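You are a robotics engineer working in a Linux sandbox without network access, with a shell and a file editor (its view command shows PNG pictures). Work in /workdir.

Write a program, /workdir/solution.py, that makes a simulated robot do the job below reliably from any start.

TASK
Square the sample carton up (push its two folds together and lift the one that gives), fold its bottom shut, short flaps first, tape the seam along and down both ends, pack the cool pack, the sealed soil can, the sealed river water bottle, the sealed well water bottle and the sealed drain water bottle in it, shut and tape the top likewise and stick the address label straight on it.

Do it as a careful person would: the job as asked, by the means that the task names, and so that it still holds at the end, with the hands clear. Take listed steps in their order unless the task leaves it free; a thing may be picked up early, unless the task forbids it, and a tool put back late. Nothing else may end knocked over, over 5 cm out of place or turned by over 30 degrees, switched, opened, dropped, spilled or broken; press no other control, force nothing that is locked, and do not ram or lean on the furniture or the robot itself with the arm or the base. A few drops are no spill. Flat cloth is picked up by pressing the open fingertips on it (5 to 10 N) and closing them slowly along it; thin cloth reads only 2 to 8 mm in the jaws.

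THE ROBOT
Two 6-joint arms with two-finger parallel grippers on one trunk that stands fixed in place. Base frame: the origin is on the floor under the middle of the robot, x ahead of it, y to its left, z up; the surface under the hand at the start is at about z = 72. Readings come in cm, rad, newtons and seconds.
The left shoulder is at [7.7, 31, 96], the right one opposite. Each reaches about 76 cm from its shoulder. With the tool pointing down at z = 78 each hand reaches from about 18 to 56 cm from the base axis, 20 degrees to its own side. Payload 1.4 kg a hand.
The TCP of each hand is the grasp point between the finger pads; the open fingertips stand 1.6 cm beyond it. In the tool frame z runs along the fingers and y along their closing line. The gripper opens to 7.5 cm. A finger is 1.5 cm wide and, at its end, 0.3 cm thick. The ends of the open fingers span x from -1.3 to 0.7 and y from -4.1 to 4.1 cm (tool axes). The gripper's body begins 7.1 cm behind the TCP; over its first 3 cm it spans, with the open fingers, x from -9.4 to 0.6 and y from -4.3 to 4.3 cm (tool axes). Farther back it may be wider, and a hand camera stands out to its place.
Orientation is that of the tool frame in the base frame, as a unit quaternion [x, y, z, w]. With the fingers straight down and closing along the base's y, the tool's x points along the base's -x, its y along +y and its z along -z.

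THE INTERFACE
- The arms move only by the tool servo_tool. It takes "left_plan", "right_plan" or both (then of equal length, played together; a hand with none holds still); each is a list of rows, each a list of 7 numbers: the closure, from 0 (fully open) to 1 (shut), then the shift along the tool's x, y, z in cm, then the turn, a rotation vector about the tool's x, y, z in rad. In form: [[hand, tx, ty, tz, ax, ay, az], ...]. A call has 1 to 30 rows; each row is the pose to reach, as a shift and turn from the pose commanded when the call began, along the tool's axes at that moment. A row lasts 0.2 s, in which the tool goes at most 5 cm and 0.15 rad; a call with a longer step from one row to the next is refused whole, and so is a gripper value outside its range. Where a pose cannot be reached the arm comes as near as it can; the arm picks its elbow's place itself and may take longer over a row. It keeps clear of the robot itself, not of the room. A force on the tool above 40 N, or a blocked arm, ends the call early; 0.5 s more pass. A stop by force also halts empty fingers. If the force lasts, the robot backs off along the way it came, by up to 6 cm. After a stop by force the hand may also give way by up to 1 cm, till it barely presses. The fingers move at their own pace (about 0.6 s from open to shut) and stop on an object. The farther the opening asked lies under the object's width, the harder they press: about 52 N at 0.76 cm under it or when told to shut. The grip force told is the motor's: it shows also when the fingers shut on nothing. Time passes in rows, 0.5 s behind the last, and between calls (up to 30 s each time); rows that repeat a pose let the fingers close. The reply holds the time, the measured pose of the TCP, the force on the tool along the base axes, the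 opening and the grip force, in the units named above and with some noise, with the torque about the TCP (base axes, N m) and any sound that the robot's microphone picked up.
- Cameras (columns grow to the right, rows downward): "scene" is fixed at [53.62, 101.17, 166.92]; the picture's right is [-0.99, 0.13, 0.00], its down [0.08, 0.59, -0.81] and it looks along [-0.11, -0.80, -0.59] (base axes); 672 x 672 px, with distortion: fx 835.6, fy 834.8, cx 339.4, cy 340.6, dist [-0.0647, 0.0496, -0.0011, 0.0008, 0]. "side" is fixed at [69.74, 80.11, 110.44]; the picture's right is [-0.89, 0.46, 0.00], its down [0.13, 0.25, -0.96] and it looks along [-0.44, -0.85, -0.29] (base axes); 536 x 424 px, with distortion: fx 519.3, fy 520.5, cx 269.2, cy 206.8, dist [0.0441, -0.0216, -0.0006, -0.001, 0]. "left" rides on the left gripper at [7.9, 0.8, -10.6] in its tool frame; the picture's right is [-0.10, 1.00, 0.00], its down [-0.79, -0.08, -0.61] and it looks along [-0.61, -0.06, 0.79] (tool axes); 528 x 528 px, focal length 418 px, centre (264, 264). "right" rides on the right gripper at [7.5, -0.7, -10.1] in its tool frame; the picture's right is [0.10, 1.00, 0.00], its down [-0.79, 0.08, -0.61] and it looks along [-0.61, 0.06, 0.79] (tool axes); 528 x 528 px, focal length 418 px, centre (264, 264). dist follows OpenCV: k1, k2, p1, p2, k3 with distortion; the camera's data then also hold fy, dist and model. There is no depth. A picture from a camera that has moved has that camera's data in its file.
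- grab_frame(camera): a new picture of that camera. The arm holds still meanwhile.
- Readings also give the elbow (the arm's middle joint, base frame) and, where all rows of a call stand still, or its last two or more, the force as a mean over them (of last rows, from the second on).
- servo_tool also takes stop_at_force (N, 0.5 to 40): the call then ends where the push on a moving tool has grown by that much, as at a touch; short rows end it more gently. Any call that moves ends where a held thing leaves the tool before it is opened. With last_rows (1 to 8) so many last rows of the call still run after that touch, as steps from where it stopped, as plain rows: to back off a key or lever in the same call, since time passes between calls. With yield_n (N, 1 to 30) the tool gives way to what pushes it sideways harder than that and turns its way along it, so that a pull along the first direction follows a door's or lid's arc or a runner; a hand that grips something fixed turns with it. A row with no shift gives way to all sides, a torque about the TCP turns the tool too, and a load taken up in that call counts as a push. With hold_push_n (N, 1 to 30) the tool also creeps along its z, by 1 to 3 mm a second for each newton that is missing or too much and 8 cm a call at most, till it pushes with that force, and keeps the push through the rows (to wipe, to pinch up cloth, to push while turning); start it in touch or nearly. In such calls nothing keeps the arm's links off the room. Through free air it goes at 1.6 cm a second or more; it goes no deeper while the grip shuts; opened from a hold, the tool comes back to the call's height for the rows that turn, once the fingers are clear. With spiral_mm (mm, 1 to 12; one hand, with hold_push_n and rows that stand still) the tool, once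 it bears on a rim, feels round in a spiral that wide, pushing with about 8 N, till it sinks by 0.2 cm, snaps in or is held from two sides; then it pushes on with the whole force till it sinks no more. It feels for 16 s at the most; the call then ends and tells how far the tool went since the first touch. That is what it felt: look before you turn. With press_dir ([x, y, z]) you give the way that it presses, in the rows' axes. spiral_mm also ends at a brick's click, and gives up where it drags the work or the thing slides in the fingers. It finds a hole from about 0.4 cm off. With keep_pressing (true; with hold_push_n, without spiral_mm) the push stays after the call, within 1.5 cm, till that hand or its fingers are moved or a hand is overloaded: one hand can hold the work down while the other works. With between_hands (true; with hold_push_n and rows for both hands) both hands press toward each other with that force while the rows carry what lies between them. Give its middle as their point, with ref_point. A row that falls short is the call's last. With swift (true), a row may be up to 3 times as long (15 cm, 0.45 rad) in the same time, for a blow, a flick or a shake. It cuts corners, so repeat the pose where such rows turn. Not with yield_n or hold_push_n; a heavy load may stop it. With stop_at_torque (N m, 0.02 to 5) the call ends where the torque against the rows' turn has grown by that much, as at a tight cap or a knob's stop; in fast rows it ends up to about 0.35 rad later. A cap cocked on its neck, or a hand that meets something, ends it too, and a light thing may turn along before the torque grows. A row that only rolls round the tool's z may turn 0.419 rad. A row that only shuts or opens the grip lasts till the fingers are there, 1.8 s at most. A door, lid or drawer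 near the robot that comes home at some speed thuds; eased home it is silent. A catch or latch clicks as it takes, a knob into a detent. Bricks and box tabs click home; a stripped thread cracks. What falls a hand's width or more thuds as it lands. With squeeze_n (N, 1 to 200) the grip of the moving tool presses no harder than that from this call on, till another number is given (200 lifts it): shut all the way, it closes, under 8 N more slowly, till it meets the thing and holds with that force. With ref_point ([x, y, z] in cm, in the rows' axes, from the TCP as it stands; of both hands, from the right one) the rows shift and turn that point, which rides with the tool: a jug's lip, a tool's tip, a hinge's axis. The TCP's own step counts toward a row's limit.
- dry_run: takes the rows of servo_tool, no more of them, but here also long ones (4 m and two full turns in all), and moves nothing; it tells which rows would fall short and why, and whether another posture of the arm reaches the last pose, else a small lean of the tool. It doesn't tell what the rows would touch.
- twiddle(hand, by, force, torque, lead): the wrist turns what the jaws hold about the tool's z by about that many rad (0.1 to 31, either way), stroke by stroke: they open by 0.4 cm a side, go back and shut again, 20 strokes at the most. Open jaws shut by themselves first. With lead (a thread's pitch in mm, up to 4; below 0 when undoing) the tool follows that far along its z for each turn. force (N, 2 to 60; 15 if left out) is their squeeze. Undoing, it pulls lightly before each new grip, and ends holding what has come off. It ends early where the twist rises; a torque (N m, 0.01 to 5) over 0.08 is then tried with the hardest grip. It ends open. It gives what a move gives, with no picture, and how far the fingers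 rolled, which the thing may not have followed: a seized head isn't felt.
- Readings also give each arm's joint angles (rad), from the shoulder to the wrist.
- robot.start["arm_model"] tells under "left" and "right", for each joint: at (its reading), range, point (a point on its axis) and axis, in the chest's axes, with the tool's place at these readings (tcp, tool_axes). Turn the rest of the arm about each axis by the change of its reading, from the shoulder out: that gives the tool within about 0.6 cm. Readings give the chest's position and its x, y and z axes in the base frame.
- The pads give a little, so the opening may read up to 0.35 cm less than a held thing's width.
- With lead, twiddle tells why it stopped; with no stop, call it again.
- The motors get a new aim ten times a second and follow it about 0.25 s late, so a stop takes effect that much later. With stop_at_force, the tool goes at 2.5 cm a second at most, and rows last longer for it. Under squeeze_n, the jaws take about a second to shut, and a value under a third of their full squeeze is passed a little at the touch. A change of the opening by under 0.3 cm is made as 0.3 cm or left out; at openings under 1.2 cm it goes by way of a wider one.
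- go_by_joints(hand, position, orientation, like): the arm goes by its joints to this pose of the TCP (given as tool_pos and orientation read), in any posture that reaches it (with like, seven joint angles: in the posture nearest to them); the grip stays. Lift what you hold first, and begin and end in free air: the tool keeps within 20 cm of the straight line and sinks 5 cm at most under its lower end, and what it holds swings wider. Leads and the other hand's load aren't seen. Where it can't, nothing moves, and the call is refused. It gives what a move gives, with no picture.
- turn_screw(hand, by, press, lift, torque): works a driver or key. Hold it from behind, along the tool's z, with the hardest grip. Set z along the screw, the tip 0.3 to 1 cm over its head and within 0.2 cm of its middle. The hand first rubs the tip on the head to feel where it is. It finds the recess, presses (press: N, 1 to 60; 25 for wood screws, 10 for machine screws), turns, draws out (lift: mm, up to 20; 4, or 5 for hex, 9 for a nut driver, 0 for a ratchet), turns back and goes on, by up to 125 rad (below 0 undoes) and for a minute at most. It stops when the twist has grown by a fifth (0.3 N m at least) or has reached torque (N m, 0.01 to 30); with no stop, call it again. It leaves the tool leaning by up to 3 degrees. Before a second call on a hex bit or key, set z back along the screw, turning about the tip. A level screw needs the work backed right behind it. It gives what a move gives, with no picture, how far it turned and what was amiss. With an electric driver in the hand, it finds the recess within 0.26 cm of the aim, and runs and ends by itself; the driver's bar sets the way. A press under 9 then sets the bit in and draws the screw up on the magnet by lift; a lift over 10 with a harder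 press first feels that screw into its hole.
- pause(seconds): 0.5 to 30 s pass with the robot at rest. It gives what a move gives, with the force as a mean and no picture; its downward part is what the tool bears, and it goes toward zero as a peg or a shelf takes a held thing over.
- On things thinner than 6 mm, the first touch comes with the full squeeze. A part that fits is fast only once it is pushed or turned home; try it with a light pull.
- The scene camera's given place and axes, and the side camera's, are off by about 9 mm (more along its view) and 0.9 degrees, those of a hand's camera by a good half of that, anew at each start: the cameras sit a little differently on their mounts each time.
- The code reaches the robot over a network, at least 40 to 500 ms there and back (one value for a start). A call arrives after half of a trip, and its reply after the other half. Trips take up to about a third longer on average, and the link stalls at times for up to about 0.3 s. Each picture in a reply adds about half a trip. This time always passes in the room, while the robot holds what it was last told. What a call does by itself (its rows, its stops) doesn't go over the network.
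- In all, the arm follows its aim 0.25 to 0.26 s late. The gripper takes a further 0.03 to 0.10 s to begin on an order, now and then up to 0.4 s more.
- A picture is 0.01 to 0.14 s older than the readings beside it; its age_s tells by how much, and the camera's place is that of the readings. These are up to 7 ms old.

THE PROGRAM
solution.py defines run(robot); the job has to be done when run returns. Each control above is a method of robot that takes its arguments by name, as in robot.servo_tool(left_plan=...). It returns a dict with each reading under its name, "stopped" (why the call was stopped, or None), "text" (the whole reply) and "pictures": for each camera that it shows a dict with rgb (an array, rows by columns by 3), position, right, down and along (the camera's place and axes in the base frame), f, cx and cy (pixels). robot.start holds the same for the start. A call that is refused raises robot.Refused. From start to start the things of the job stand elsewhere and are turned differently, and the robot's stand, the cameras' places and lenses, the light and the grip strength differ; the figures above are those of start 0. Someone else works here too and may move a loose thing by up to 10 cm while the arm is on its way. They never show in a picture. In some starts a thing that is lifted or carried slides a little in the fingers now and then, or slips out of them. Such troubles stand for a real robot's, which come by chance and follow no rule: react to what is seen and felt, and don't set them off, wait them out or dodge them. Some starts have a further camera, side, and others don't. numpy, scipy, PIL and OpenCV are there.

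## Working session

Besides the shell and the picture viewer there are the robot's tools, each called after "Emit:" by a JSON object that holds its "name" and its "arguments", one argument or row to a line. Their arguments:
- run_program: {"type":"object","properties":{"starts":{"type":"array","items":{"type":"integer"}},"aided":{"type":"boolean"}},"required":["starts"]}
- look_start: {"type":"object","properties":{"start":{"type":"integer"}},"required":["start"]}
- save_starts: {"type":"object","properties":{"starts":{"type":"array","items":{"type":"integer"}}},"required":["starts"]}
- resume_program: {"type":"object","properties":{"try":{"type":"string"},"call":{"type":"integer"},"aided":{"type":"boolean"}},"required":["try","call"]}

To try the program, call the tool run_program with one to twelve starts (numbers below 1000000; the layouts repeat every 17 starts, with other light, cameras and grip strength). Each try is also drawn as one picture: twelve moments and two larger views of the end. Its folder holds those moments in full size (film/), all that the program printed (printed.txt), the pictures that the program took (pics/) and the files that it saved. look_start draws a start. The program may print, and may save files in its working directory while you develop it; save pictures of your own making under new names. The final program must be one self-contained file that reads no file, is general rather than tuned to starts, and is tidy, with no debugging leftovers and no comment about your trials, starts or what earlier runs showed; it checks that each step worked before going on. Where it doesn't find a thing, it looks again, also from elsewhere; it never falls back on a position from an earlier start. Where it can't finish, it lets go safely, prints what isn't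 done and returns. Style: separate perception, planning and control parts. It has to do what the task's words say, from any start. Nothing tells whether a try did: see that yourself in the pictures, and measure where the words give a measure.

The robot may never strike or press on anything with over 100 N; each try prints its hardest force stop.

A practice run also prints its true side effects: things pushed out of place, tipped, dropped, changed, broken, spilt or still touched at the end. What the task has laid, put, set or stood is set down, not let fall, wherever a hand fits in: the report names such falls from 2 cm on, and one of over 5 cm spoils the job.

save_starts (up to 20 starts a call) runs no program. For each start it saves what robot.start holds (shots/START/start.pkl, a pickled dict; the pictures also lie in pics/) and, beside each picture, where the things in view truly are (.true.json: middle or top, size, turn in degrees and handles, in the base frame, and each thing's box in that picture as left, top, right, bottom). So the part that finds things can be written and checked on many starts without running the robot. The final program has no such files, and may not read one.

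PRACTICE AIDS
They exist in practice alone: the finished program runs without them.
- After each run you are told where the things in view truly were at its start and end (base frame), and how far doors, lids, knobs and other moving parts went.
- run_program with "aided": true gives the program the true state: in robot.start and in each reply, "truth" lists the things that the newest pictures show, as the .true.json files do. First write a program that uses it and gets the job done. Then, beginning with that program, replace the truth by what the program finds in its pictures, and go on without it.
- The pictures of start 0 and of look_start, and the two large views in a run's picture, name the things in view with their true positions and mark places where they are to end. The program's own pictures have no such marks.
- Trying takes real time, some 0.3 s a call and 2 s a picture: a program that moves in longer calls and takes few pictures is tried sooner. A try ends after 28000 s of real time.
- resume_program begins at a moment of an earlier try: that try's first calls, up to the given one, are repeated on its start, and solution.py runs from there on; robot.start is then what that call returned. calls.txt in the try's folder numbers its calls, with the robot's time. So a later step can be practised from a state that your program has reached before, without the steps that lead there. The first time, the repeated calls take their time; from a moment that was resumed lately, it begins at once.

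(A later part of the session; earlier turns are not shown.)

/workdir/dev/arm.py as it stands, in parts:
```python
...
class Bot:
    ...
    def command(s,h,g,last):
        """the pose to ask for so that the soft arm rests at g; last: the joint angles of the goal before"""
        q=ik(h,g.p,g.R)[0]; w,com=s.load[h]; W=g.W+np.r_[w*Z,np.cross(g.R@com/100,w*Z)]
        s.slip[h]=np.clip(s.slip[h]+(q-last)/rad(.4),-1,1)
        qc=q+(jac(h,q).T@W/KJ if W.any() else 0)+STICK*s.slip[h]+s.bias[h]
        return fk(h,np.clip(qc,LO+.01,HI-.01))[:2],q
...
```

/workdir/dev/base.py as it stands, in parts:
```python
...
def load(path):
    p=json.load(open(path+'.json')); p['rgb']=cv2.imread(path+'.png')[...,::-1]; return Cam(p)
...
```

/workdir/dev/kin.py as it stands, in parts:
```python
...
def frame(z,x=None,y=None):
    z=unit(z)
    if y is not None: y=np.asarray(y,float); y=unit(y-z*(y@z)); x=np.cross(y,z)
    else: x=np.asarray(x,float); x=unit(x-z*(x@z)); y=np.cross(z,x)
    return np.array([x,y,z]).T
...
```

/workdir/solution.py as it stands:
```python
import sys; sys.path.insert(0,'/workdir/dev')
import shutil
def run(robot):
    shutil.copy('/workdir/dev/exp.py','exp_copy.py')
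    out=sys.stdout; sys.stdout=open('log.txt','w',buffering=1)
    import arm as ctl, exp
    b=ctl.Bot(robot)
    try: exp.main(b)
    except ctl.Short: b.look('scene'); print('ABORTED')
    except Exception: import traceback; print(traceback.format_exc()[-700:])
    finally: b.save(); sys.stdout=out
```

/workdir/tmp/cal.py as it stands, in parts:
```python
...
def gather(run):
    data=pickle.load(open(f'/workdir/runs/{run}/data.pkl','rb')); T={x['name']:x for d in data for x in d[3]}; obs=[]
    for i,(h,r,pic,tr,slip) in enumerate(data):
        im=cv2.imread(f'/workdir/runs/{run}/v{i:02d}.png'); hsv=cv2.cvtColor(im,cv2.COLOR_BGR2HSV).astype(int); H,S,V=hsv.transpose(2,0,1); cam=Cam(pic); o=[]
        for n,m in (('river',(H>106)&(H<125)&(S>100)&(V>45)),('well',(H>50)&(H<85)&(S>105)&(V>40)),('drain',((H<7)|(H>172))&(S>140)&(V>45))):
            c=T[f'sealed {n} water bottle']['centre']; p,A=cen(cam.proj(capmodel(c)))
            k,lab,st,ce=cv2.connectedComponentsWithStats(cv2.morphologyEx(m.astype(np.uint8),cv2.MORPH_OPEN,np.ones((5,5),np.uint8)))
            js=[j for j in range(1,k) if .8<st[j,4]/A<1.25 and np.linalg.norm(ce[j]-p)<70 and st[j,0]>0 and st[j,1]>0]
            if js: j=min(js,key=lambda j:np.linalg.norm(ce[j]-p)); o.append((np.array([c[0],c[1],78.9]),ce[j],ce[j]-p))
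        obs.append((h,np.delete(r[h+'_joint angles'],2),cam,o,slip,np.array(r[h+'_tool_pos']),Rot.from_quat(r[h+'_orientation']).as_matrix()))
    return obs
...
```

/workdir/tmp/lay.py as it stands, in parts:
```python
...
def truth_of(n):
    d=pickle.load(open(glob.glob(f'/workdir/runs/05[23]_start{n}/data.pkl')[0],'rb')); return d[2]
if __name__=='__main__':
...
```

View /workdir/tmp/z.png

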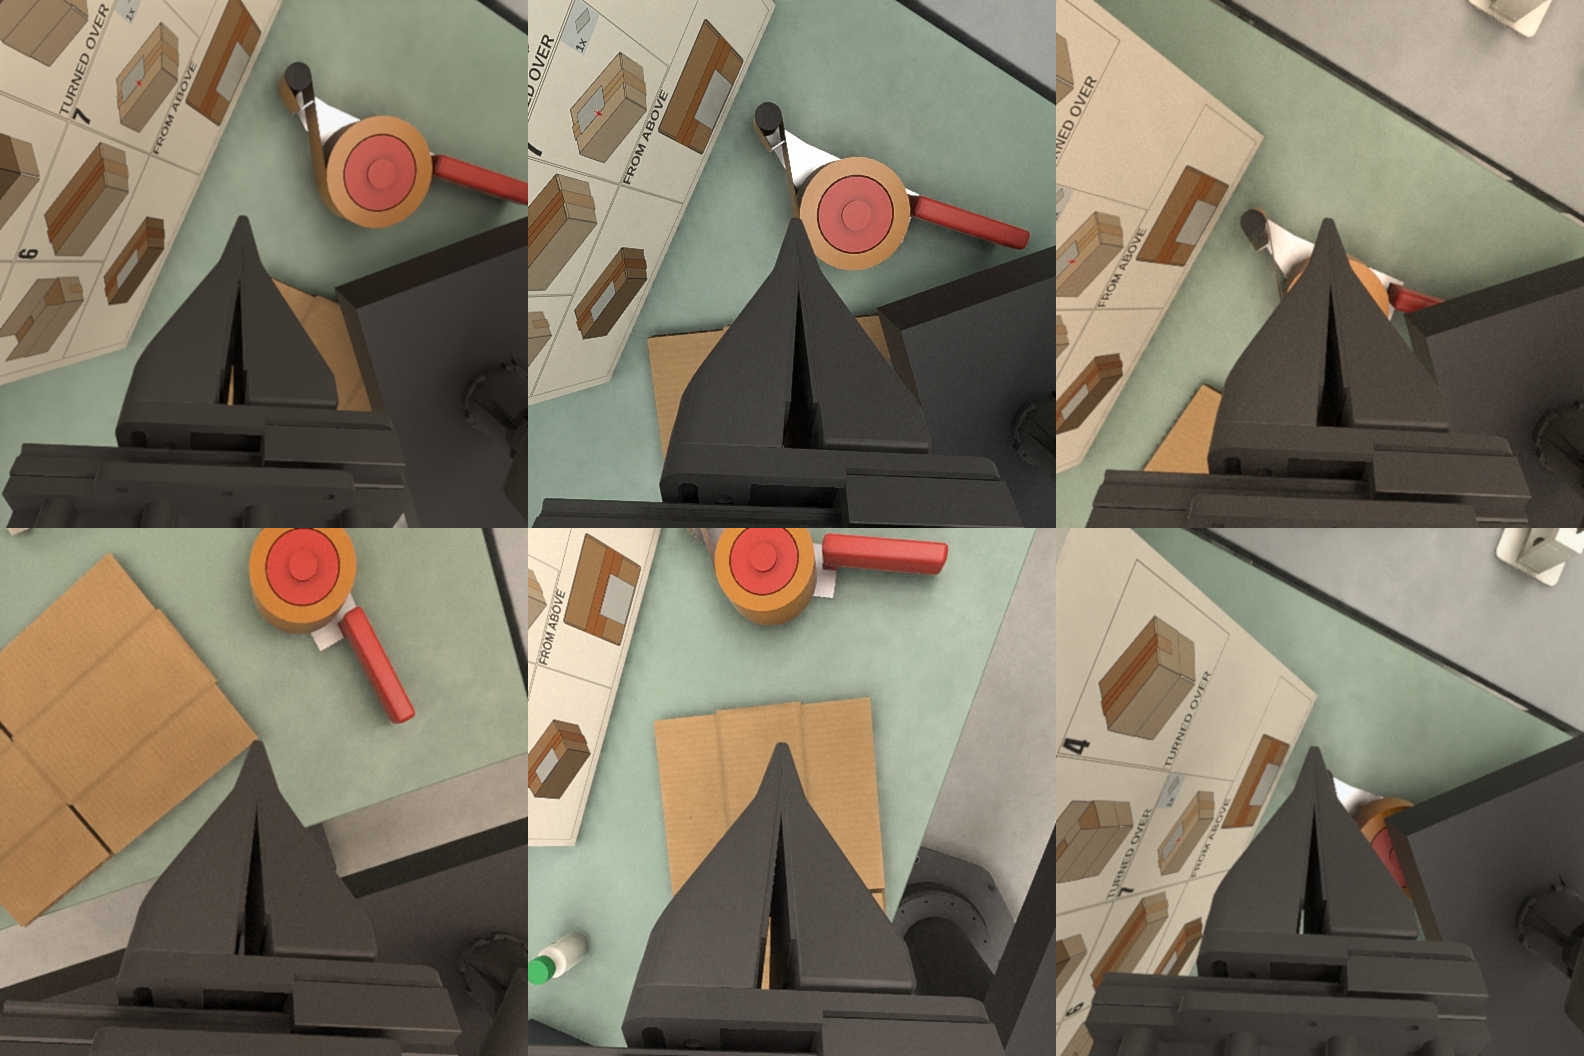

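```bash
mkdir -p /workdir/src; cd /workdir/src
cat > a_geometry.py <<'EOF'
"""Erect, tape, pack, close and label the sample carton with two soft arms.

The program has five parts: geometry, models (robot and things), control, perception and planning,
followed by the job itself. Lengths are in cm and forces in N. Joint angles are in rad, all other
angles in degrees.
"""
import itertools
import math

import cv2
import numpy as np
from scipy.optimize import least_squares
from scipy.spatial.transform import Rotation

# =====================================================================================================
# Geometry
# =====================================================================================================

X, Y, Z = np.eye(3)
ZERO = np.zeros(3)
TABLE_Z = 72.0
LEFT, RIGHT = 'left', 'right'
HANDS = (LEFT, RIGHT)
OTHER = {LEFT: RIGHT, RIGHT: LEFT}


class Setback(Exception):
    """A step did not work out."""


def norm(v):
    return np.linalg.norm(v, axis=-1)


def unit(v):
    v = np.asarray(v, float)
    return v / norm(v)[..., None]


def sin(degrees):
    return np.sin(np.radians(degrees))


def cos(degrees):
    return np.cos(np.radians(degrees))


def wrap(degrees, period=360):
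    return (degrees + period / 2) % period - period / 2


def heading(degrees):
    """The level unit vector of a compass direction."""
    return np.stack([cos(degrees), sin(degrees), 0 * cos(degrees)], -1)


def bearing(v):
    return np.degrees(np.arctan2(v[..., 1], v[..., 0]))


def spin(axis, radians):
    """Rotation matrices about coordinate axis 0, 1 or 2, for any array of angles."""
    c, s = np.cos(radians), np.sin(radians)
    i, j = (axis + 1) % 3, (axis + 2) % 3
    out = np.zeros(np.shape(radians) + (3, 3))
    out[..., axis, axis] = 1
    out[..., i, i], out[..., i, j], out[..., j, i], out[..., j, j] = c, -s, s, c
    return out


def turn(axis, degrees):
    return from_rotvec(np.asarray(axis, float) * math.radians(degrees))


def from_rotvec(v):
    return Rotation.from_rotvec(v).as_matrix()


def to_rotvec(rot):
    return Rotation.from_matrix(rot).as_rotvec()


def apply(rot, v):
    return (rot @ np.asarray(v, float)[..., None])[..., 0]


def aim(head, dip, roll=0):
    """Tool orientation: fingers point to `head`, `dip` below level; unrolled, they close level."""
    return spin(2, np.radians(head)) @ spin(1, np.radians(90 + np.asarray(dip))) @ spin(2, np.radians(roll))


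def grid(*axes):
    return np.array(list(itertools.product(*axes)), float)


class Place:
    """A position and direction on the table, with level axes u and v."""

    def __init__(self, x=0.0, y=0.0, yaw=0.0):
        self.origin = np.array([x, y, TABLE_Z], float)
        self.yaw = float(yaw)
        self.rot = spin(2, math.radians(yaw))
        self.u, self.v = self.rot[:, 0], self.rot[:, 1]

    @property
    def numbers(self):
        return np.array([*self.origin[:2], self.yaw])

    def at(self, u, v=0.0, height=0.0):
        return self.origin + u * self.u + v * self.v + height * Z

    def world(self, points):
        return self.origin + np.asarray(points, float) @ self.rot.T

    def local(self, points):
        return (np.asarray(points, float) - self.origin) @ self.rot

    def aim(self, head, dip, roll=0):
        return aim(self.yaw + head, dip, roll)

    def moved(self, u=0.0, v=0.0, yaw=0.0):
        return Place(*self.at(u, v)[:2], self.yaw + yaw)

    def toward(self, other, share):
        step = other.numbers - self.numbers
        return Place(*(self.numbers + share * np.array([step[0], step[1], wrap(step[2])])))

    def distance(self, other):
        return float(norm(self.origin - other.origin))


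class Solid:
    """A block, whose upright edges may be rounded by `radius`; an obstacle for the arms."""

    def __init__(self, centre, half, rot=np.eye(3), radius=0.0):
        self.centre, self.half = np.array(centre, float), np.array(half, float)
        self.rot, self.radius = rot, radius

    @classmethod
    def on(cls, place, us, vs, heights, radius=0.0):
        """The block that spans these ranges in a place's axes."""
        spans = np.array([us, vs, heights], float)
        return cls(place.world(spans.mean(1)), np.ptp(spans, axis=1) / 2, place.rot, radius)

    @classmethod
    def post(cls, x, y, radius, bottom, top):
        return cls([x, y, (bottom + top) / 2], [0, 0, (top - bottom) / 2], radius=radius)

    def distance(self, points):
        d = np.abs((points - self.centre) @ self.rot) - self.half
        a, b, up = d[..., 0], d[..., 1], d[..., 2]
        out = np.hypot(np.maximum(a, 0), np.maximum(b, 0)) + np.minimum(np.maximum(a, b), 0) - self.radius
        return np.hypot(np.maximum(out, 0), np.maximum(up, 0)) + np.minimum(np.maximum(out, up), 0)


def clearance(centres, radii, solids):
    """Least distance of sets of spheres (..., n, 3) from the solids."""
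    least = np.full(centres.shape[:-2], 99.0)
    for solid in solids:
        least = np.minimum(least, (solid.distance(centres) - radii).min(-1))
    return least


def separation(centres, radii, other_centres, other_radii):
    """Least distance between two sets of spheres."""
    squares = ((centres ** 2).sum(-1)[..., :, None] + (other_centres ** 2).sum(-1)[..., None, :]
               - 2 * centres @ np.swapaxes(other_centres, -1, -2))
    return (np.sqrt(np.maximum(squares, 0)) - radii[:, None] - other_radii).min((-1, -2))


TIP = np.array([0.1, 0.0, 1.6])          # the shut fingertips in the tool frame


class Target:
    """A pose of the TCP with the finger gap (None: as it is) and the wrench to exert there."""

    def __init__(self, pos, rot, gap=None, wrench=np.zeros(6)):
        self.pos, self.rot, self.gap, self.wrench = np.array(pos, float), rot, gap, wrench

    @classmethod
    def tip(cls, point, rot, gap=None, offset=TIP):
        """The pose that brings a point of the tool, by default the fingertips, to `point`."""
        return cls(np.asarray(point, float) - rot @ offset, rot, gap)

    def point(self, offset=TIP):
        return self.pos + self.rot @ offset

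    def shifted(self, shift):
        return Target(self.pos + shift, self.rot, self.gap, self.wrench)

    def raised(self, height):
        return self.shifted(height * Z)

    def backed(self, distance):
        return self.shifted(-distance * self.rot[:, 2])

    def opened(self, gap):
        return Target(self.pos, self.rot, gap, self.wrench)

    def slack(self):
        return Target(self.pos, self.rot, self.gap)

    def pushing(self, force, moment=ZERO, at=TIP):
        """The same pose, exerting `force` at a point of the tool and `moment` (N m)."""
        return Target(self.pos, self.rot, self.gap, np.r_[force, np.cross(self.rot @ at / 100, force) + moment])

    def carried(self, source, goal):
        """This pose after what it holds has gone from one place to another."""
        change = goal.rot @ source.rot.T
        wrench = np.r_[change @ self.wrench[:3], change @ self.wrench[3:]]
        return Target(goal.world(source.local(self.pos)), change @ self.rot, self.gap, wrench)

    def toward(self, other, share):
        rot = self.rot @ from_rotvec(share * to_rotvec(self.rot.T @ other.rot))
        return Target(self.pos + share * (other.pos - self.pos), rot, self.gap + share * (other.gap - self.gap),
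                      self.wrench + share * (other.wrench - self.wrench))


EOF
cat > b_robot.py <<'EOF'
# =====================================================================================================
# Model of the robot
# =====================================================================================================

JOINT_LOW = np.array([-2.583, -1.536, 0.035, -1.536, 0.035, -2.059])
JOINT_HIGH = np.array([3.019, 2.059, 3.054, 1.536, 3.107, 2.059])
STIFFNESS = np.array([80, 80, 80, 10, 10, 10.0])                    # N m / rad
STICTION = np.radians([0.3, 0.55, 0.5, 0.35, 0.5, 0.45])            # how far a moving joint trails
FLEX = np.array([0.002, 0.002, 0.002, 0.008, 0.008, 0.008])         # rad / N m, unseen by the motors
UPPER_ARM, FOREARM, WRIST = 26.4, np.array([24.5, 0, 6.0]), 7.4
TCP = np.array([4.4, 0, 16.63])                                     # from the wrist, in tool axes
FULL_GAP = 7.5

# Spheres that cover the hand: x, y, z, radius. A finger's y counts from its pad.
FINGER = np.array([
    [0.1, 0.2, 1.15, 0.5], [-0.1, 0.3, 0.2, 0.75], [-1.4, 0.3, -0.3, 0.6], [-0.3, 0.5, -1.2, 1.0],
    [-2.4, 0.5, -1.4, 0.9], [-0.6, 0.9, -2.9, 1.4], [-3.0, 0.8, -3.0, 1.3], [-5.2, 0.8, -3.4, 1.1],
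    [-7.3, 1.0, -4.4, 1.1], [-0.8, 1.4, -5.0, 1.7], [-3.5, 1.4, -5.0, 1.7], [-6.2, 1.4, -5.4, 1.6],
    [-8.4, 1.5, -5.2, 1.3], [-0.9, 2.0, -6.6, 1.7], [-8.0, 2.0, -6.4, 1.6]])
PALM = np.array([[x, y, -7.6, 1.9] for x in (-1, -4.4, -7.8) for y in (-3, 0, 3)] + [
    [-8, 0, -10.3, 2], [-4.4, 0, -11, 3.1], [-4.4, 0, -14, 3.1], [-4.4, 0, -17, 3.3],
    [1, 0, -12.2, 0.9], [4.5, 0, -12.2, 0.9], [8.2, 0, -12, 1.9]])
HAND = np.vstack([FINGER, FINGER * [1, -1, 1, 1], PALM])
HAND_SIDE = np.r_[np.ones(len(FINGER)), -np.ones(len(FINGER)), np.zeros(len(PALM))]
RADII = np.r_[HAND[:, 3], 3.3, 3.3, 3.5, 4.0, [3.2] * 5, 4.5, [3.3] * 4]
FROM_TIP = np.r_[norm(HAND[:, :3] - TIP), np.full(len(RADII) - len(HAND), 20.0)]

BEAM = Solid([3.8, 0, 82.4], [11.9, 43.3, 2.6])
TRUNK = [BEAM, Solid.post(0, 0, 6.5, 0, 85), Solid.post(-3.5, 0, 2.5, 85, 170)]
SHOULDERS = [Solid.post(6, y, 4.5, 85, 99) for y in (30, -30)]


def hand_spheres(pos, rot, gap):
    local = HAND[:, :3] + np.asarray(gap, float)[..., None, None] / 2 * HAND_SIDE[:, None] * Y
    return pos[..., None, :] + local @ np.swapaxes(rot, -1, -2)


class Arm:
    """Kinematics of one arm. Methods take single postures or arrays of them."""

    def __init__(self, side):
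        self.sign = -1 if side == LEFT else 1
        self.base = np.array([6.0, -30.0 * self.sign, 96.0])
        self.offset = np.zeros(6)            # true joint angles less their readings

    def chain(self, q):
        """Points on the six joint axes, the axes, the forearm's axes and the tool's."""
        yaw = spin(2, self.sign * q[..., 0])
        shoulder = self.base + 2 * yaw[..., 0]
        elbow = shoulder + UPPER_ARM * (yaw @ spin(1, q[..., 1]))[..., 2]
        forearm = yaw @ spin(1, q[..., 1] + q[..., 2] - math.pi / 2)
        knuckle = elbow + forearm @ FOREARM
        link = forearm @ spin(1, q[..., 3])
        wrist = knuckle + WRIST * link[..., 0]
        tool = (link @ spin(2, self.sign * (math.pi / 2 - q[..., 4])) @ spin(0, self.sign * q[..., 5])
                @ spin(1, math.pi / 2))
        points = np.stack([self.base + 0 * wrist, shoulder, elbow, knuckle, wrist, wrist], -2)
        axes = np.stack([self.sign * yaw[..., 2], yaw[..., 1], yaw[..., 1], yaw[..., 1],
                         -self.sign * link[..., 2], self.sign * tool[..., 2]], -2)
        return points, axes, forearm, tool

    def pose(self, q):
        points, _, _, tool = self.chain(q)
        return points[..., 5, :] + tool @ TCP, tool

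    def solve(self, pos, rot):
        """Joint angles for a pose, and how far (rad) they keep from the arm's limits."""
        d = pos - rot @ TCP - self.base
        yaw = np.arctan2(d[..., 1], d[..., 0])
        out = heading(np.degrees(yaw))
        x, y, z = (np.broadcast_to(rot[..., i], d.shape) for i in range(3))
        sideways = np.arcsin(np.clip((z * np.cross(Z, out)).sum(-1), -1, 1))
        dip = np.arctan2(-z[..., 2], (z * out).sum(-1))
        dip = np.where(dip < -math.pi / 2, dip + 2 * math.pi, dip)
        radial = np.hypot(d[..., 0], d[..., 1]) - 2 - WRIST * np.cos(dip)
        rise = d[..., 2] + WRIST * np.sin(dip)
        span, length = np.hypot(radial, rise), norm(FOREARM)
        bend = np.arccos(np.clip((span ** 2 - UPPER_ARM ** 2 - length ** 2) / (2 * UPPER_ARM * length), -1, 1))
        lift = np.arctan2(radial, rise) - np.arctan2(length * np.sin(bend), UPPER_ARM + length * np.cos(bend))
        elbow = bend + math.atan2(FOREARM[2], FOREARM[0])
        up = out * np.sin(dip)[..., None] + Z * np.cos(dip)[..., None]
        roll = np.arctan2((y * up).sum(-1), -(x * up).sum(-1))
        q = np.stack([self.sign * yaw, lift, elbow, dip - lift - elbow + math.pi / 2,
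                      math.pi / 2 - self.sign * sideways, self.sign * roll], -1)
        return q, np.minimum(self.leeway(q), (UPPER_ARM + length - span) / 10)

    def leeway(self, q):
        reading = q - self.offset
        return np.minimum(reading - JOINT_LOW, JOINT_HIGH - reading).min(-1)

    def torques(self, q, wrench):
        """Joint torques (N m) that exert a wrench at the TCP."""
        points, axes, _, tool = self.chain(q)
        lever = ((points[..., 5, :] + tool @ TCP)[..., None, :] - points) / 100
        return (axes * (np.cross(lever, wrench[..., None, :3]) + wrench[..., None, 3:])).sum(-1)

    def weight_torques(self, q):
        """Joint torques (N m) that bear the arm's own weight."""
        points, axes, _, tool = self.chain(q)
        shoulder, elbow, knuckle, wrist = (points[..., i, :] for i in range(1, 5))
        links = ((12.0, (shoulder + elbow) / 2, 2), (8.5, (elbow + knuckle) / 2, 3),
                 (4.5, (knuckle + wrist) / 2, 4), (9.0, wrist + 5 * tool[..., 2], 6))
        return sum(weight * (axes * np.cross(centre[..., None, :] - points, Z / 100)).sum(-1)
                   * (np.arange(6) < bearers) for weight, centre, bearers in links)

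    def bending(self, q, wrench):
        """True joint angles less their readings, in this posture and under this wrench."""
        return self.offset - FLEX * (self.weight_torques(q) + self.torques(q, wrench))

    def spheres(self, q, gap=0.0):
        """Centres of the spheres that cover the hand and the arm; RADII has their sizes."""
        points, axes, forearm, tool = self.chain(q)
        shoulder, elbow, knuckle, wrist = (points[..., i, :] for i in range(1, 5))
        up, crook = -self.sign * axes[..., 4, :], elbow + FOREARM[2] * forearm[..., 2]
        links = ([wrist + 3.5 * up, wrist + 6.5 * up, (wrist + knuckle) / 2 + 2 * up]
                 + [knuckle + (crook - knuckle) * t for t in np.arange(6) / 5]
                 + [elbow + (shoulder - elbow) * t for t in np.arange(5) / 5])
        return np.concatenate([hand_spheres(wrist + tool @ TCP, tool, gap), np.stack(links, -2)], -2)


def trunk_clearance(spheres):
    outer = len(HAND) + 6
    return np.minimum(clearance(spheres, RADII, TRUNK),
                      clearance(spheres[..., :outer, :], RADII[:outer], SHOULDERS))


EOF
cat > c_control.py <<'EOF'
# =====================================================================================================
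# Control
# =====================================================================================================

class Stopped(Setback):
    """The robot ended a move early."""


class Load:
    """What a hand holds: its weight, its centre and covering spheres, in the tool frame."""

    def __init__(self, weight=0.0, centre=ZERO, spheres=np.zeros((0, 4))):
        self.weight, self.centre, self.spheres = weight, centre, spheres

    def wrench(self, rot):
        force = self.weight * Z + 0 * rot[..., 0]
        return np.concatenate([force, np.cross(rot @ self.centre / 100, force)], -1)


class Hands:
    """Moves both hands to true poses, allowing for the arms' offsets, softness and friction."""

    ROW_SHIFT, ROW_TURN, CALL_ROWS = 4.5, 0.14, 30

    def __init__(self, robot):
        self.robot, self.reading = robot, robot.start
        self.arms = {hand: Arm(hand) for hand in HANDS}
        self.loads = {hand: Load() for hand in HANDS}
        self.drag = {hand: np.zeros(6) for hand in HANDS}       # -1..1: which way each joint last moved
        self.droop = {hand: np.zeros(6) for hand in HANDS}      # how far the joints rest off their command
        self.command = {hand: self.read_pose(hand) for hand in HANDS}
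        self.targets = {hand: Target(*self.command[hand], FULL_GAP) for hand in HANDS}
        self.sounds = ''

    def call(self, name, **arguments):
        try:
            reply = getattr(self.robot, name)(**arguments)
        except self.robot.Refused as refusal:
            raise Setback(f'{name} was refused: {refusal}') from None
        if 'left_tool_pos' in reply:
            self.reading = reply
        self.sounds += reply['text']
        return reply

    # ---- readings

    def read_pose(self, hand):
        rot = Rotation.from_quat(self.reading[hand + '_orientation']).as_matrix()
        return np.array(self.reading[hand + '_tool_pos'], float), rot

    def read_joints(self, hand):
        return self.arms[hand].solve(*self.read_pose(hand))[0]

    def wrench(self, hand):
        target = self.targets[hand]
        return target.wrench + self.loads[hand].wrench(target.rot)

    def joints(self, hand):
        q = self.read_joints(hand)
        return q + self.arms[hand].bending(q, self.wrench(hand))

    def pose(self, hand):
        """Where the hand truly is."""
        return Target(*self.arms[hand].pose(self.joints(hand)), self.gap(hand))

    def gap(self, hand):
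        return float(self.reading[hand + '_finger_gap'])

    def lag(self, hand, offset=TIP):
        """How far a point of the tool has stayed off its target."""
        return self.pose(hand).point(offset) - self.targets[hand].point(offset)

    def spheres(self, hand):
        """Centres and radii that cover an arm and its load."""
        pose, held = self.pose(hand), self.loads[hand].spheres
        centres = self.arms[hand].spheres(self.joints(hand), self.gap(hand))
        return np.vstack([centres, pose.pos + held[:, :3] @ pose.rot.T]), np.r_[RADII, held[:, 3]]

    def heard(self, word):
        return word in self.sounds

    # ---- moves

    def adopt(self, hand):
        """Take the present pose as the hand's target."""
        pose = self.pose(hand)
        self.targets[hand] = Target(pose.pos, pose.rot, self.targets[hand].gap)

    def move(self, speed=2.0, turn_rate=7.0, ramp=3.0, rest=1, options=None, **ways):
        """Go straight through each hand's way points, the hands in step.

        speed, turn_rate and ramp bound the cm, degrees and newtons of change in one row.
        """
        ways = {hand: way if isinstance(way, list) else [way] for hand, way in ways.items()}
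        now = {hand: self.targets[hand] for hand in ways}
        paths = {hand: [] for hand in ways}
        for index in range(max(map(len, ways.values()))):
            ahead, rows = {}, 1
            for hand, way in ways.items():
                a, b = now[hand], way[min(index, len(way) - 1)]
                ahead[hand] = b if b.gap is not None else b.opened(a.gap)
                rows = max(rows, norm(b.pos - a.pos) / speed, norm(b.wrench[:3] - a.wrench[:3]) / ramp,
                           math.degrees(norm(to_rotvec(a.rot.T @ b.rot))) / turn_rate)
            rows = math.ceil(rows - 1e-6)
            for hand in ways:
                paths[hand] += [now[hand].toward(ahead[hand], (row + 1) / rows) for row in range(rows)]
            now = ahead
        self.play({hand: path + path[-1:] * rest for hand, path in paths.items()}, options)

    def follow(self, hand, postures, gap, pace=1.0):
        """Go through postures, straight in joint space."""
        arm, path = self.arms[hand], []
        for a, b in zip(postures, postures[1:]):
            line = arm.pose(np.linspace(a, b, 8))[0]
            rows = math.ceil(max(np.abs(b - a).max() / 0.11, norm(np.diff(line, axis=0)).sum() / 3.5, 1) / pace)
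            path += [Target(*arm.pose(a + (b - a) * min(1, row / rows)), gap) for row in range(1, rows + 2)]
        self.play({hand: path + path[-1:]})

    def grip(self, hand, gap, rest=2, **options):
        self.play({hand: [self.targets[hand].opened(gap)] * (1 + rest)}, options)

    def relax(self, *hands):
        """Let the hands' push fade."""
        self.move(**{hand: self.targets[hand].slack() for hand in hands})

    def settle(self, *hands, within=0.15):
        """In free air: learn how far the joints rest off their targets and make up for it."""
        off = [hand for hand in hands if norm(self.lag(hand)) > within]
        for hand in off:
            target = self.targets[hand]
            error = self.arms[hand].solve(target.pos, target.rot)[0] - self.joints(hand)
            self.droop[hand] = np.clip(self.droop[hand] + 0.8 * error, -0.03, 0.03)
        if off:
            self.move(**{hand: self.targets[hand] for hand in off})

    def commands(self, hand, path):
        """The poses to ask for so that the soft arm comes to the path's targets."""
        arm, path = self.arms[hand], [self.targets[hand]] + path
        rots = np.array([target.rot for target in path])
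        q = arm.solve(np.array([target.pos for target in path]), rots)[0]
        wrench = np.array([target.wrench for target in path]) + self.loads[hand].wrench(rots)
        drags = [self.drag[hand]]
        for step in np.diff(q, axis=0):
            drags.append(np.clip(drags[-1] + step / math.radians(0.4), -1, 1))
        self.drag[hand] = drags[-1]
        q = (q - arm.bending(q, wrench) + arm.torques(q, wrench) / STIFFNESS + STICTION * np.array(drags)
             + self.droop[hand])
        return list(zip(*arm.pose(np.clip(q[1:], JOINT_LOW + 0.01, JOINT_HIGH - 0.01))))

    def play(self, paths, options=None):
        """Send each hand's targets as rows; a row is split where its command would step too far."""
        wanted = {hand: self.commands(hand, path) for hand, path in paths.items()}
        now, rows = {hand: self.command[hand] for hand in paths}, []
        for index in range(len(next(iter(paths.values())))):
            steps = {hand: (wanted[hand][index][0] - pos, to_rotvec(rot.T @ wanted[hand][index][1]))
                     for hand, (pos, rot) in now.items()}
            parts = math.ceil(max(1, *(max(norm(shift) / self.ROW_SHIFT, norm(twist) / self.ROW_TURN)
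                                       for shift, twist in steps.values())))
            for share in np.arange(1, parts + 1) / parts:
                rows.append({hand: (pos + share * steps[hand][0], rot @ from_rotvec(share * steps[hand][1]),
                                    paths[hand][index]) for hand, (pos, rot) in now.items()})
            now = {hand: wanted[hand][index] for hand in paths}
        for first in range(0, len(rows), self.CALL_ROWS):
            self.send(rows[first:first + self.CALL_ROWS], options or {})

    def send(self, rows, options):
        plans = {}
        for hand in rows[0]:
            origin, axes = self.command[hand]
            plans[hand + '_plan'] = [
                [float(np.clip(1 - target.gap / FULL_GAP, 0, 1)), *((pos - origin) @ axes).tolist(),
                 *to_rotvec(axes.T @ rot).tolist()] for pos, rot, target in (row[hand] for row in rows)]
        reply = self.call('servo_tool', **plans, **options)
        for hand, (pos, rot, target) in rows[-1].items():
            self.command[hand], self.targets[hand] = (pos, rot), target
        trouble = reply['stopped'] or next((key for key in reply if 'out of reach' in key), None)
        if trouble:
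            for hand in rows[-1]:
                self.command[hand] = self.read_pose(hand)
                self.adopt(hand)
            raise Stopped(trouble)


EOF
cat > /workdir/dev/build <<'EOF'
#!/bin/bash
# builds dev/sol.py from src; "build final" also writes solution.py
cat /workdir/src/[a-z]_*.py > /workdir/dev/sol.py
if [ "$1" = final ]; then cp /workdir/dev/sol.py /workdir/solution.py; else cp /workdir/dev/stub.py /workdir/solution.py; fi
python3 -m py_compile /workdir/dev/sol.py
EOF
chmod +x /workdir/dev/build; cp /workdir/solution.py /workdir/dev/stub.py; /workdir/dev/build; cd /workdir; python3 - <<'EOF'
import sys; sys.path.insert(0,'dev')
import sol, arm as o, numpy as np
rng=np.random.default_rng(0)
for h in sol.HANDS:
    A=sol.Arm(h); q=np.array([0,.6,1.5,0,1.57,0])+rng.uniform(-.9,.9,(3,6)); p,R=A.pose(q)
    for i in range(3):
        p2,R2,_=o.fk(h,q[i]); W=rng.normal(size=6)
        print(abs(p[i]-p2).max(),abs(R[i]-R2).max(),abs(A.solve(p,R)[0]-q).max(),abs(A.torques(q[i],W)-o.jac(h,q[i]).T@W).max(),abs(A.spheres(q,3.)[i]-o.spheres(h,p2,R2,3.)[0]).max(),A.weight_torques(q[i]))
print(abs(sol.aim(20,30,40)-o.aim(20,30,40)).max())
EOF
```

```text
3.552713678800501e-15 1.8041124150158794e-16 6.283185307179585 2.9001730575128892e-06 2.842170943040401e-14 [ 0.   -3.95 -2.59  0.01 -0.24  0.  ]
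1.4210854715202004e-14 1.1102230246251565e-16 6.283185307179585 2.0643619369487e-06 2.842170943040401e-14 [ 0.   -9.17 -2.9   0.28  0.24  0.  ]
7.105427357601002e-15 1.1102230246251565e-16 6.283185307179585 2.4770155968578678e-06 2.842170943040401e-14 [ 0.   -3.74 -5.49 -1.06 -0.13 -0.  ]
0.0 1.1102230246251565e-16 4.440892098500626e-16 1.5563788505756904e-06 1.4210854715202004e-14 [ 0.   -6.    1.13  0.23  0.06  0.  ]
0.0 4.163336342344337e-17 4.440892098500626e-16 2.515458734142495e-06 1.4210854715202004e-14 [ 0.   -7.54 -5.29 -0.9  -0.14  0.  ]
7.105427357601002e-15 1.1102230246251565e-16 4.440892098500626e-16 4.472010124198511e-06 1.4210854715202004e-14 [ 0.   -8.08 -1.2  -0.46  0.26  0.  ]
1.6653345369377348e-16
```

```bash
cd /workdir; python3 - <<'EOF'
import re
p='src/b_robot.py'; s=open(p).read()
s=s.replace("""        dip = np.where(dip < -math.pi / 2, dip + 2 * math.pi, dip)
""","")
s=s.replace("""        q = np.stack([self.sign * yaw, lift, elbow, dip - lift - elbow + math.pi / 2,
                      math.pi / 2 - self.sign * sideways, self.sign * roll], -1)
""","""        pitch = wrap(dip - lift - elbow + math.pi / 2, 2 * math.pi)
        q = np.stack([self.sign * yaw, lift, elbow, pitch, math.pi / 2 - self.sign * sideways,
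                      self.sign * roll], -1)
""")
open(p,'w').write(s)
EOF
dev/build
cat > tmp/colstat.py <<'EOF'
import sys; sys.path.insert(0,'/workdir/dev')
from arm import *
np.set_printoptions(precision=2,suppress=True,linewidth=220)
def lc(im):
    f=np.log(im.astype(np.float32)+4); return np.stack([f[...,2]-f[...,1],f[...,0]-f[...,1],f[...,1]],-1)
S=300; plot=np.full((900,900,3),255,np.uint8); refs=[]
for n in range(17):
    d=glob.glob(f'/workdir/runs/05[23]_start{n}')[0]; data,s,T=pickle.load(open(d+'/data.pkl','rb'))
    for cam,files in (('scene',['scene']),('left',[f'v{i:02d}' for i,x in enumerate(data) if x[0]=='left']),('right',[f'v{i:02d}' for i,x in enumerate(data) if x[0]=='right'])):
        r=[]
        for f in files:
            im=cv2.GaussianBlur(cv2.imread(f'{d}/{f}.png'),(0,0),1); L=lc(im); m=(L[...,0]<-.06)&(L[...,0]>-.45)&(L[...,1]<-.05)&(L[...,1]>-.35)&(L[...,2]>4.4)
            if m.sum()<8000: continue
            ref=np.median(L[m],0); r.append(ref)
            flat=np.abs(cv2.Laplacian(L[...,2],cv2.CV_32F,ksize=5))<.5
            P=(L-ref)[flat&(L[...,2]-ref[2]>-.9)]; C=im[flat&(L[...,2]-ref[2]>-.9)]; k=np.random.choice(len(P),3000)
            xy=np.clip(np.int32(np.c_[400+P[k,0]*S,500-P[k,1]*S]),0,899); plot[xy[:,1],xy[:,0]]=C[k]
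        r=np.array(r); refs.append(np.r_[r.mean(0),r.std(0)])
refs=np.array(refs); print(refs.min(0),refs.max(0),refs.mean(0))
for t in np.arange(-1,1.6,.5):
    cv2.line(plot,(int(400+t*S),0),(int(400+t*S),899),(200,200,200)); cv2.line(plot,(0,int(500-t*S)),(899,int(500-t*S)),(200,200,200))
    cv2.putText(plot,str(t),(int(400+t*S),15),0,.5,0); cv2.putText(plot,str(t),(0,int(500-t*S)),0,.5,0)
cv2.imwrite('/workdir/tmp/z.png',plot)
EOF
python3 tmp/colstat.py
```

```text
/workdir/tmp/colstat.py:18: RuntimeWarning: Mean of empty slice.
  r=np.array(r); refs.append(np.r_[r.mean(0),r.std(0)])
numpy/_core/_methods.py:144: RuntimeWarning: invalid value encountered in scalar divide
  ret = ret.dtype.type(ret / rcount)
numpy/_core/_methods.py:222: RuntimeWarning: Degrees of freedom <= 0 for slice
  ret = _var(a, axis=axis, dtype=dtype, out=out, ddof=ddof,
numpy/_core/_methods.py:180: RuntimeWarning: invalid value encountered in divide
  arrmean = um.true_divide(arrmean, div, out=arrmean,
numpy/_core/_methods.py:214: RuntimeWarning: invalid value encountered in scalar divide
  ret = ret.dtype.type(ret / rcount)
Traceback (most recent call last):
  File "/workdir/tmp/colstat.py", line 19, in <module>
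    refs=np.array(refs); print(refs.min(0),refs.max(0),refs.mean(0))
ValueError: setting an array element with a sequence. The requested array has an inhomogeneous shape after 1 dimensions. The detected shape was (51,) + inhomogeneous part.
```

View /workdir/tmp/z.png

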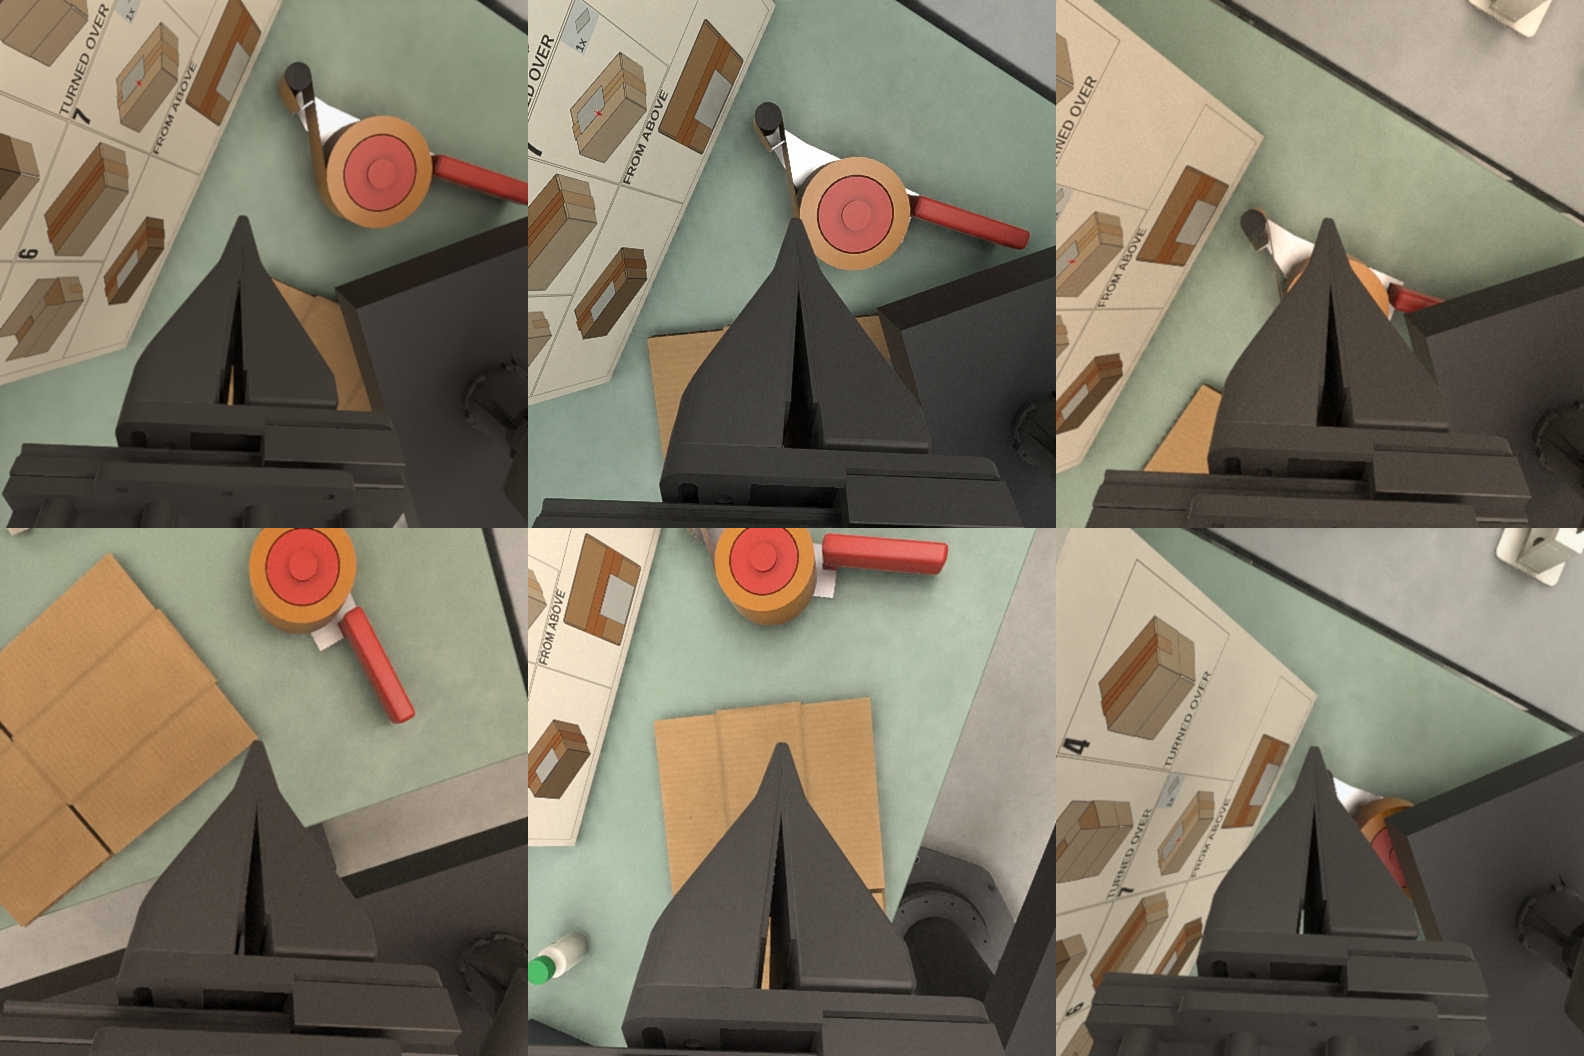

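```bash
cd /workdir; sed -i 's/m=(L\[...,0\]<-.06).*$/m=(L[...,0]+L[...,1]<-.16)\&(L[...,0]+L[...,1]>-.6)\&(np.abs(L[...,0]-L[...,1])<.4)\&(L[...,2]>4.4)/' tmp/colstat.py; python3 tmp/colstat.py
```

```text
[-0.16 -0.21  4.74  0.    0.    0.  ] [-0.03 -0.08  5.31  0.01  0.01  0.06] [-0.08 -0.14  5.05  0.    0.    0.03]
```

View /workdir/tmp/z.png

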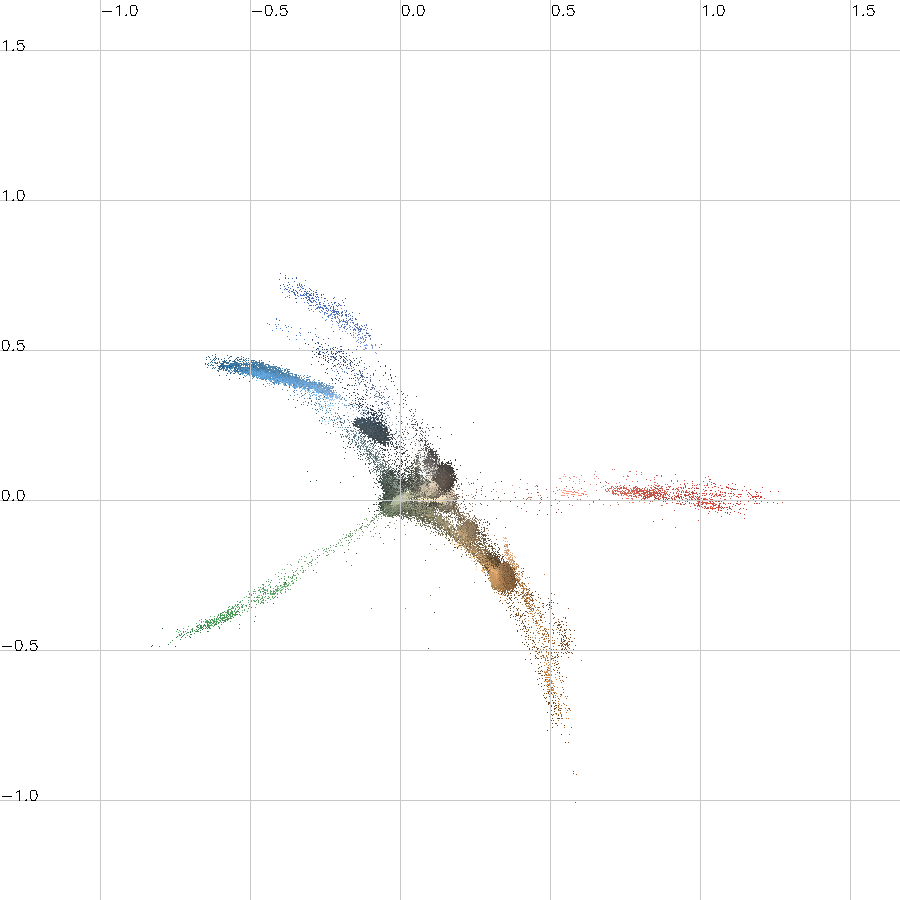

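```bash
cd /workdir
python3 - <<'EOF'
import sys; sys.path.insert(0,'dev')
import arm, fold
from arm import *
for f in ('runs/044_start7/state/201.pkl','runs/021_start7/state/68.pkl'):
    st=pickle.load(open(f,'rb')); T=st['truth'] if isinstance(st,dict) else st[4]
    r=st['r'] if isinstance(st,dict) else st[3]
    if 'truth' in r: T={x['name'].replace('sample ',''):x for x in r['truth']}
    c=np.array(T['carton']['centre']); R=rz(rad(T['carton']['yaw'])); print(f,T['carton'])
    for k,v in T.items():
        if 'carton' in k and 'centre' in v and 'leaflet' not in k: print('  ',k,((np.array(v['centre'])-c)@R).round(2),v['size'],v['yaw'],v.get('now'))
T=pickle.load(open(glob.glob('runs/05[23]_start0/data.pkl')[0],'rb'))[2]; c=np.array(T['carton']['centre']); R=rz(rad(T['carton']['yaw']))
for k,v in T.items():
    if 'carton' in k and 'centre' in v and 'leaflet' not in k: print('  ',k,((np.array(v['centre'])-c)@R).round(2),v['size'],v.get('foot_top_z'))
print(pickle.load(open(glob.glob('runs/05[23]_start0/data.pkl')[0],'rb'))[0][0][2])
EOF
```

```text
runs/044_start7/state/201.pkl {'name': 'sample carton', 'centre': [32.5, -9.9, 85.1], 'size': [23.0, 10.1, 0.4], 'yaw': -51.0, 'tilt': 90, 'foot_top_z': [80.1, 90.2]}
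   carton [0. 0. 0.] [23.0, 10.1, 0.4] -51.0 NoneTraceback (most recent call last):
  File "<stdin>", line 10, in <module>
KeyError: 'size'
```

```bash
cd /workdir; python3 - <<'EOF'
import sys; sys.path.insert(0,'dev')
import arm, fold
from arm import *
def show(T):
    c=np.array(T['carton']['centre']); R=rz(rad(T['carton']['yaw']))
    for k,v in T.items():
        if 'carton' in k and 'leaflet' not in k and 'inside' not in k: print('  ',k[7:],((np.array(v.get('centre',c))-c)@R).round(2),{a:b for a,b in v.items() if a not in('name','centre')})
st=pickle.load(open('runs/044_start7/state/201.pkl','rb')); show(st['truth'])
T=pickle.load(open(glob.glob('runs/05[23]_start0/data.pkl')[0],'rb'))[2]; show(T)
print(pickle.load(open(glob.glob('runs/05[23]_start0/data.pkl')[0],'rb'))[0][0][2])
EOF
```

```text
    [0. 0. 0.] {'size': [23.0, 10.1, 0.4], 'yaw': -51.0, 'tilt': 90, 'foot_top_z': [80.1, 90.2]}
   right bottom flap [7.67 8.2  4.7 ] {'handles': [[39.6, -9.8, 89.8]], 'moves': 'turns', 'axis': [-0.78, -0.62, 0.0], 'pivot': [46.2, -13.9, 89.8], 'now': 89.8, 'shut_open': [90.0, 0.0]}
   back bottom flap [ 0.06 12.31  5.1 ] {'handles': [[41.9, -7.1, 90.2]], 'moves': 'turns', 'axis': [0.62, -0.78, 0.0], 'pivot': [45.3, 0.3, 90.2], 'now': 90.1, 'shut_open': [90.0, 0.0]}
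   right wall [11.73  8.13  0.  ] {'moves': 'turns', 'axis': [0.0, 0.0, 1.0], 'pivot': [39.8, -18.8, 85.1], 'now': 89.9, 'shut_open': [90.0, 0.0]}
   back wall [ 0.13 16.37  0.  ] {'moves': 'turns', 'axis': [0.0, 0.0, 1.0], 'pivot': [52.3, -8.8, 85.1], 'now': 90.1, 'shut_open': [90.0, 0.0]}
   left wall [-11.68   8.3    0.  ] {'moves': 'turns', 'axis': [0.0, 0.0, 1.0], 'pivot': [38.0, 9.2, 85.1], 'now': 89.9, 'shut_open': [90.0, 0.0]}
   left top flap [-11.68   8.3   -8.7 ] {'handles': [[31.5, 4.5, 73.2]], 'moves': 'turns', 'axis': [-0.78, -0.62, 0.0], 'pivot': [31.6, 4.4, 80.5], 'now': -1.0, 'shut_open': [90.0, 0.0]}
   left bottom flap [-7.56  8.31  4.7 ] {'handles': [[38.2, 0.3, 89.8]], 'moves': 'turns', 'axis': [0.78, 0.62, 0.0], 'pivot': [31.6, 4.4, 89.8], 'now': 89.8, 'shut_open': [90.0, 0.0]}
   front top flap [-2.15  3.54 -9.1 ] {'handles': [[34.3, -5.9, 72.8]], 'moves': 'turns', 'axis': [0.3, -0.95, 0.0], 'pivot': [33.5, -6.2, 80.0], 'now': 6.2, 'shut_open': [90.0, 0.0]}
   front bottom flap [-0.01  4.12  5.1 ] {'handles': [[35.9, -2.4, 90.3]], 'moves': 'turns', 'axis': [-0.62, 0.78, 0.0], 'pivot': [32.5, -9.9, 90.2], 'now': 89.5, 'shut_open': [90.0, 0.0]}
   back top flap [ 0.13 16.37 -9.1 ] {'handles': [[45.3, 0.3, 72.8]], 'moves': 'turns', 'axis': [-0.62, 0.78, 0.0], 'pivot': [45.3, 0.3, 80.1], 'now': 0.1, 'shut_open': [90.0, 0.0]}
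   right top flap [11.73  8.13 -8.7 ] {'handles': [[46.2, -13.9, 73.2]], 'moves': 'turns', 'axis': [0.78, 0.62, 0.0], 'pivot': [46.2, -13.9, 80.5], 'now': 0.4, 'shut_open': [90.0, 0.0]}
    [0. 0. 0.] {'size': [23.0, 10.1, 0.4], 'yaw': -135.0, 'tilt': 0, 'foot_top_z': [72.0, 72.3]}
   left top flap [-3.54  8.77  0.6 ] {'handles': [[44.0, -23.5, 72.8]], 'moves': 'turns', 'axis': [0.71, 0.71, -0.03], 'pivot': [38.9, -18.4, 72.8], 'now': 0.0, 'shut_open': [90.0, 0.0]}
   front top flap [0.07 9.12 0.  ] {'handles': [[41.8, -26.3, 72.2]], 'moves': 'turns', 'axis': [-0.71, -0.71, 0.0], 'pivot': [36.7, -21.1, 72.2], 'now': 0.0, 'shut_open': [90.0, 0.0]}
   left wall [-3.46  0.07  0.6 ] {'moves': 'turns', 'axis': [-0.71, 0.71, 0.0], 'pivot': [29.9, -20.7, 72.9], 'now': 2.0, 'shut_open': [90.0, 0.0]}
   back top flap [16.05  9.12  0.9 ] {'handles': [[30.5, -37.6, 73.1]], 'moves': 'turns', 'axis': [0.71, 0.71, 0.0], 'pivot': [25.4, -32.4, 73.1], 'now': 0.0, 'shut_open': [90.0, 0.0]}
   left bottom flap [-3.46 -8.7   0.6 ] {'handles': [[25.3, -8.4, 72.9]], 'moves': 'turns', 'axis': [-0.71, -0.71, 0.03], 'pivot': [32.3, -11.8, 72.8], 'now': 0.0, 'shut_open': [90.0, 0.0]}
   back wall [15.98 -0.    0.9 ] {'moves': 'turns', 'axis': [-0.71, 0.71, 0.0], 'pivot': [13.6, -37.0, 72.9], 'now': 178.0, 'shut_open': [90.0, 0.0]}
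   front bottom flap [ 0.07 -9.12  0.  ] {'handles': [[27.0, -6.2, 72.2]], 'moves': 'turns', 'axis': [0.71, 0.71, 0.0], 'pivot': [29.5, -14.0, 72.2], 'now': 0.0, 'shut_open': [90.0, 0.0]}
   back bottom flap [16.05 -9.12  0.9 ] {'handles': [[10.4, -22.7, 73.1]], 'moves': 'turns', 'axis': [-0.71, -0.71, 0.0], 'pivot': [18.2, -25.3, 73.1], 'now': 0.0, 'shut_open': [90.0, 0.0]}
   right top flap [19.52  8.77  0.3 ] {'handles': [[27.8, -39.8, 72.5]], 'moves': 'turns', 'axis': [-0.71, -0.71, 0.03], 'pivot': [22.6, -34.6, 72.5], 'now': -0.0, 'shut_open': [90.0, 0.0]}
{'position': array([ 35.11,  41.91, 123.83]), 'right': array([ 0.92, -0.35,  0.17]), 'down': array([-0.36, -0.93,  0.04]), 'along': array([ 0.15, -0.09, -0.98]), 'f': 418.5, 'cx': 264.0, 'cy': 264.0, 'age_s': 0.046}
```

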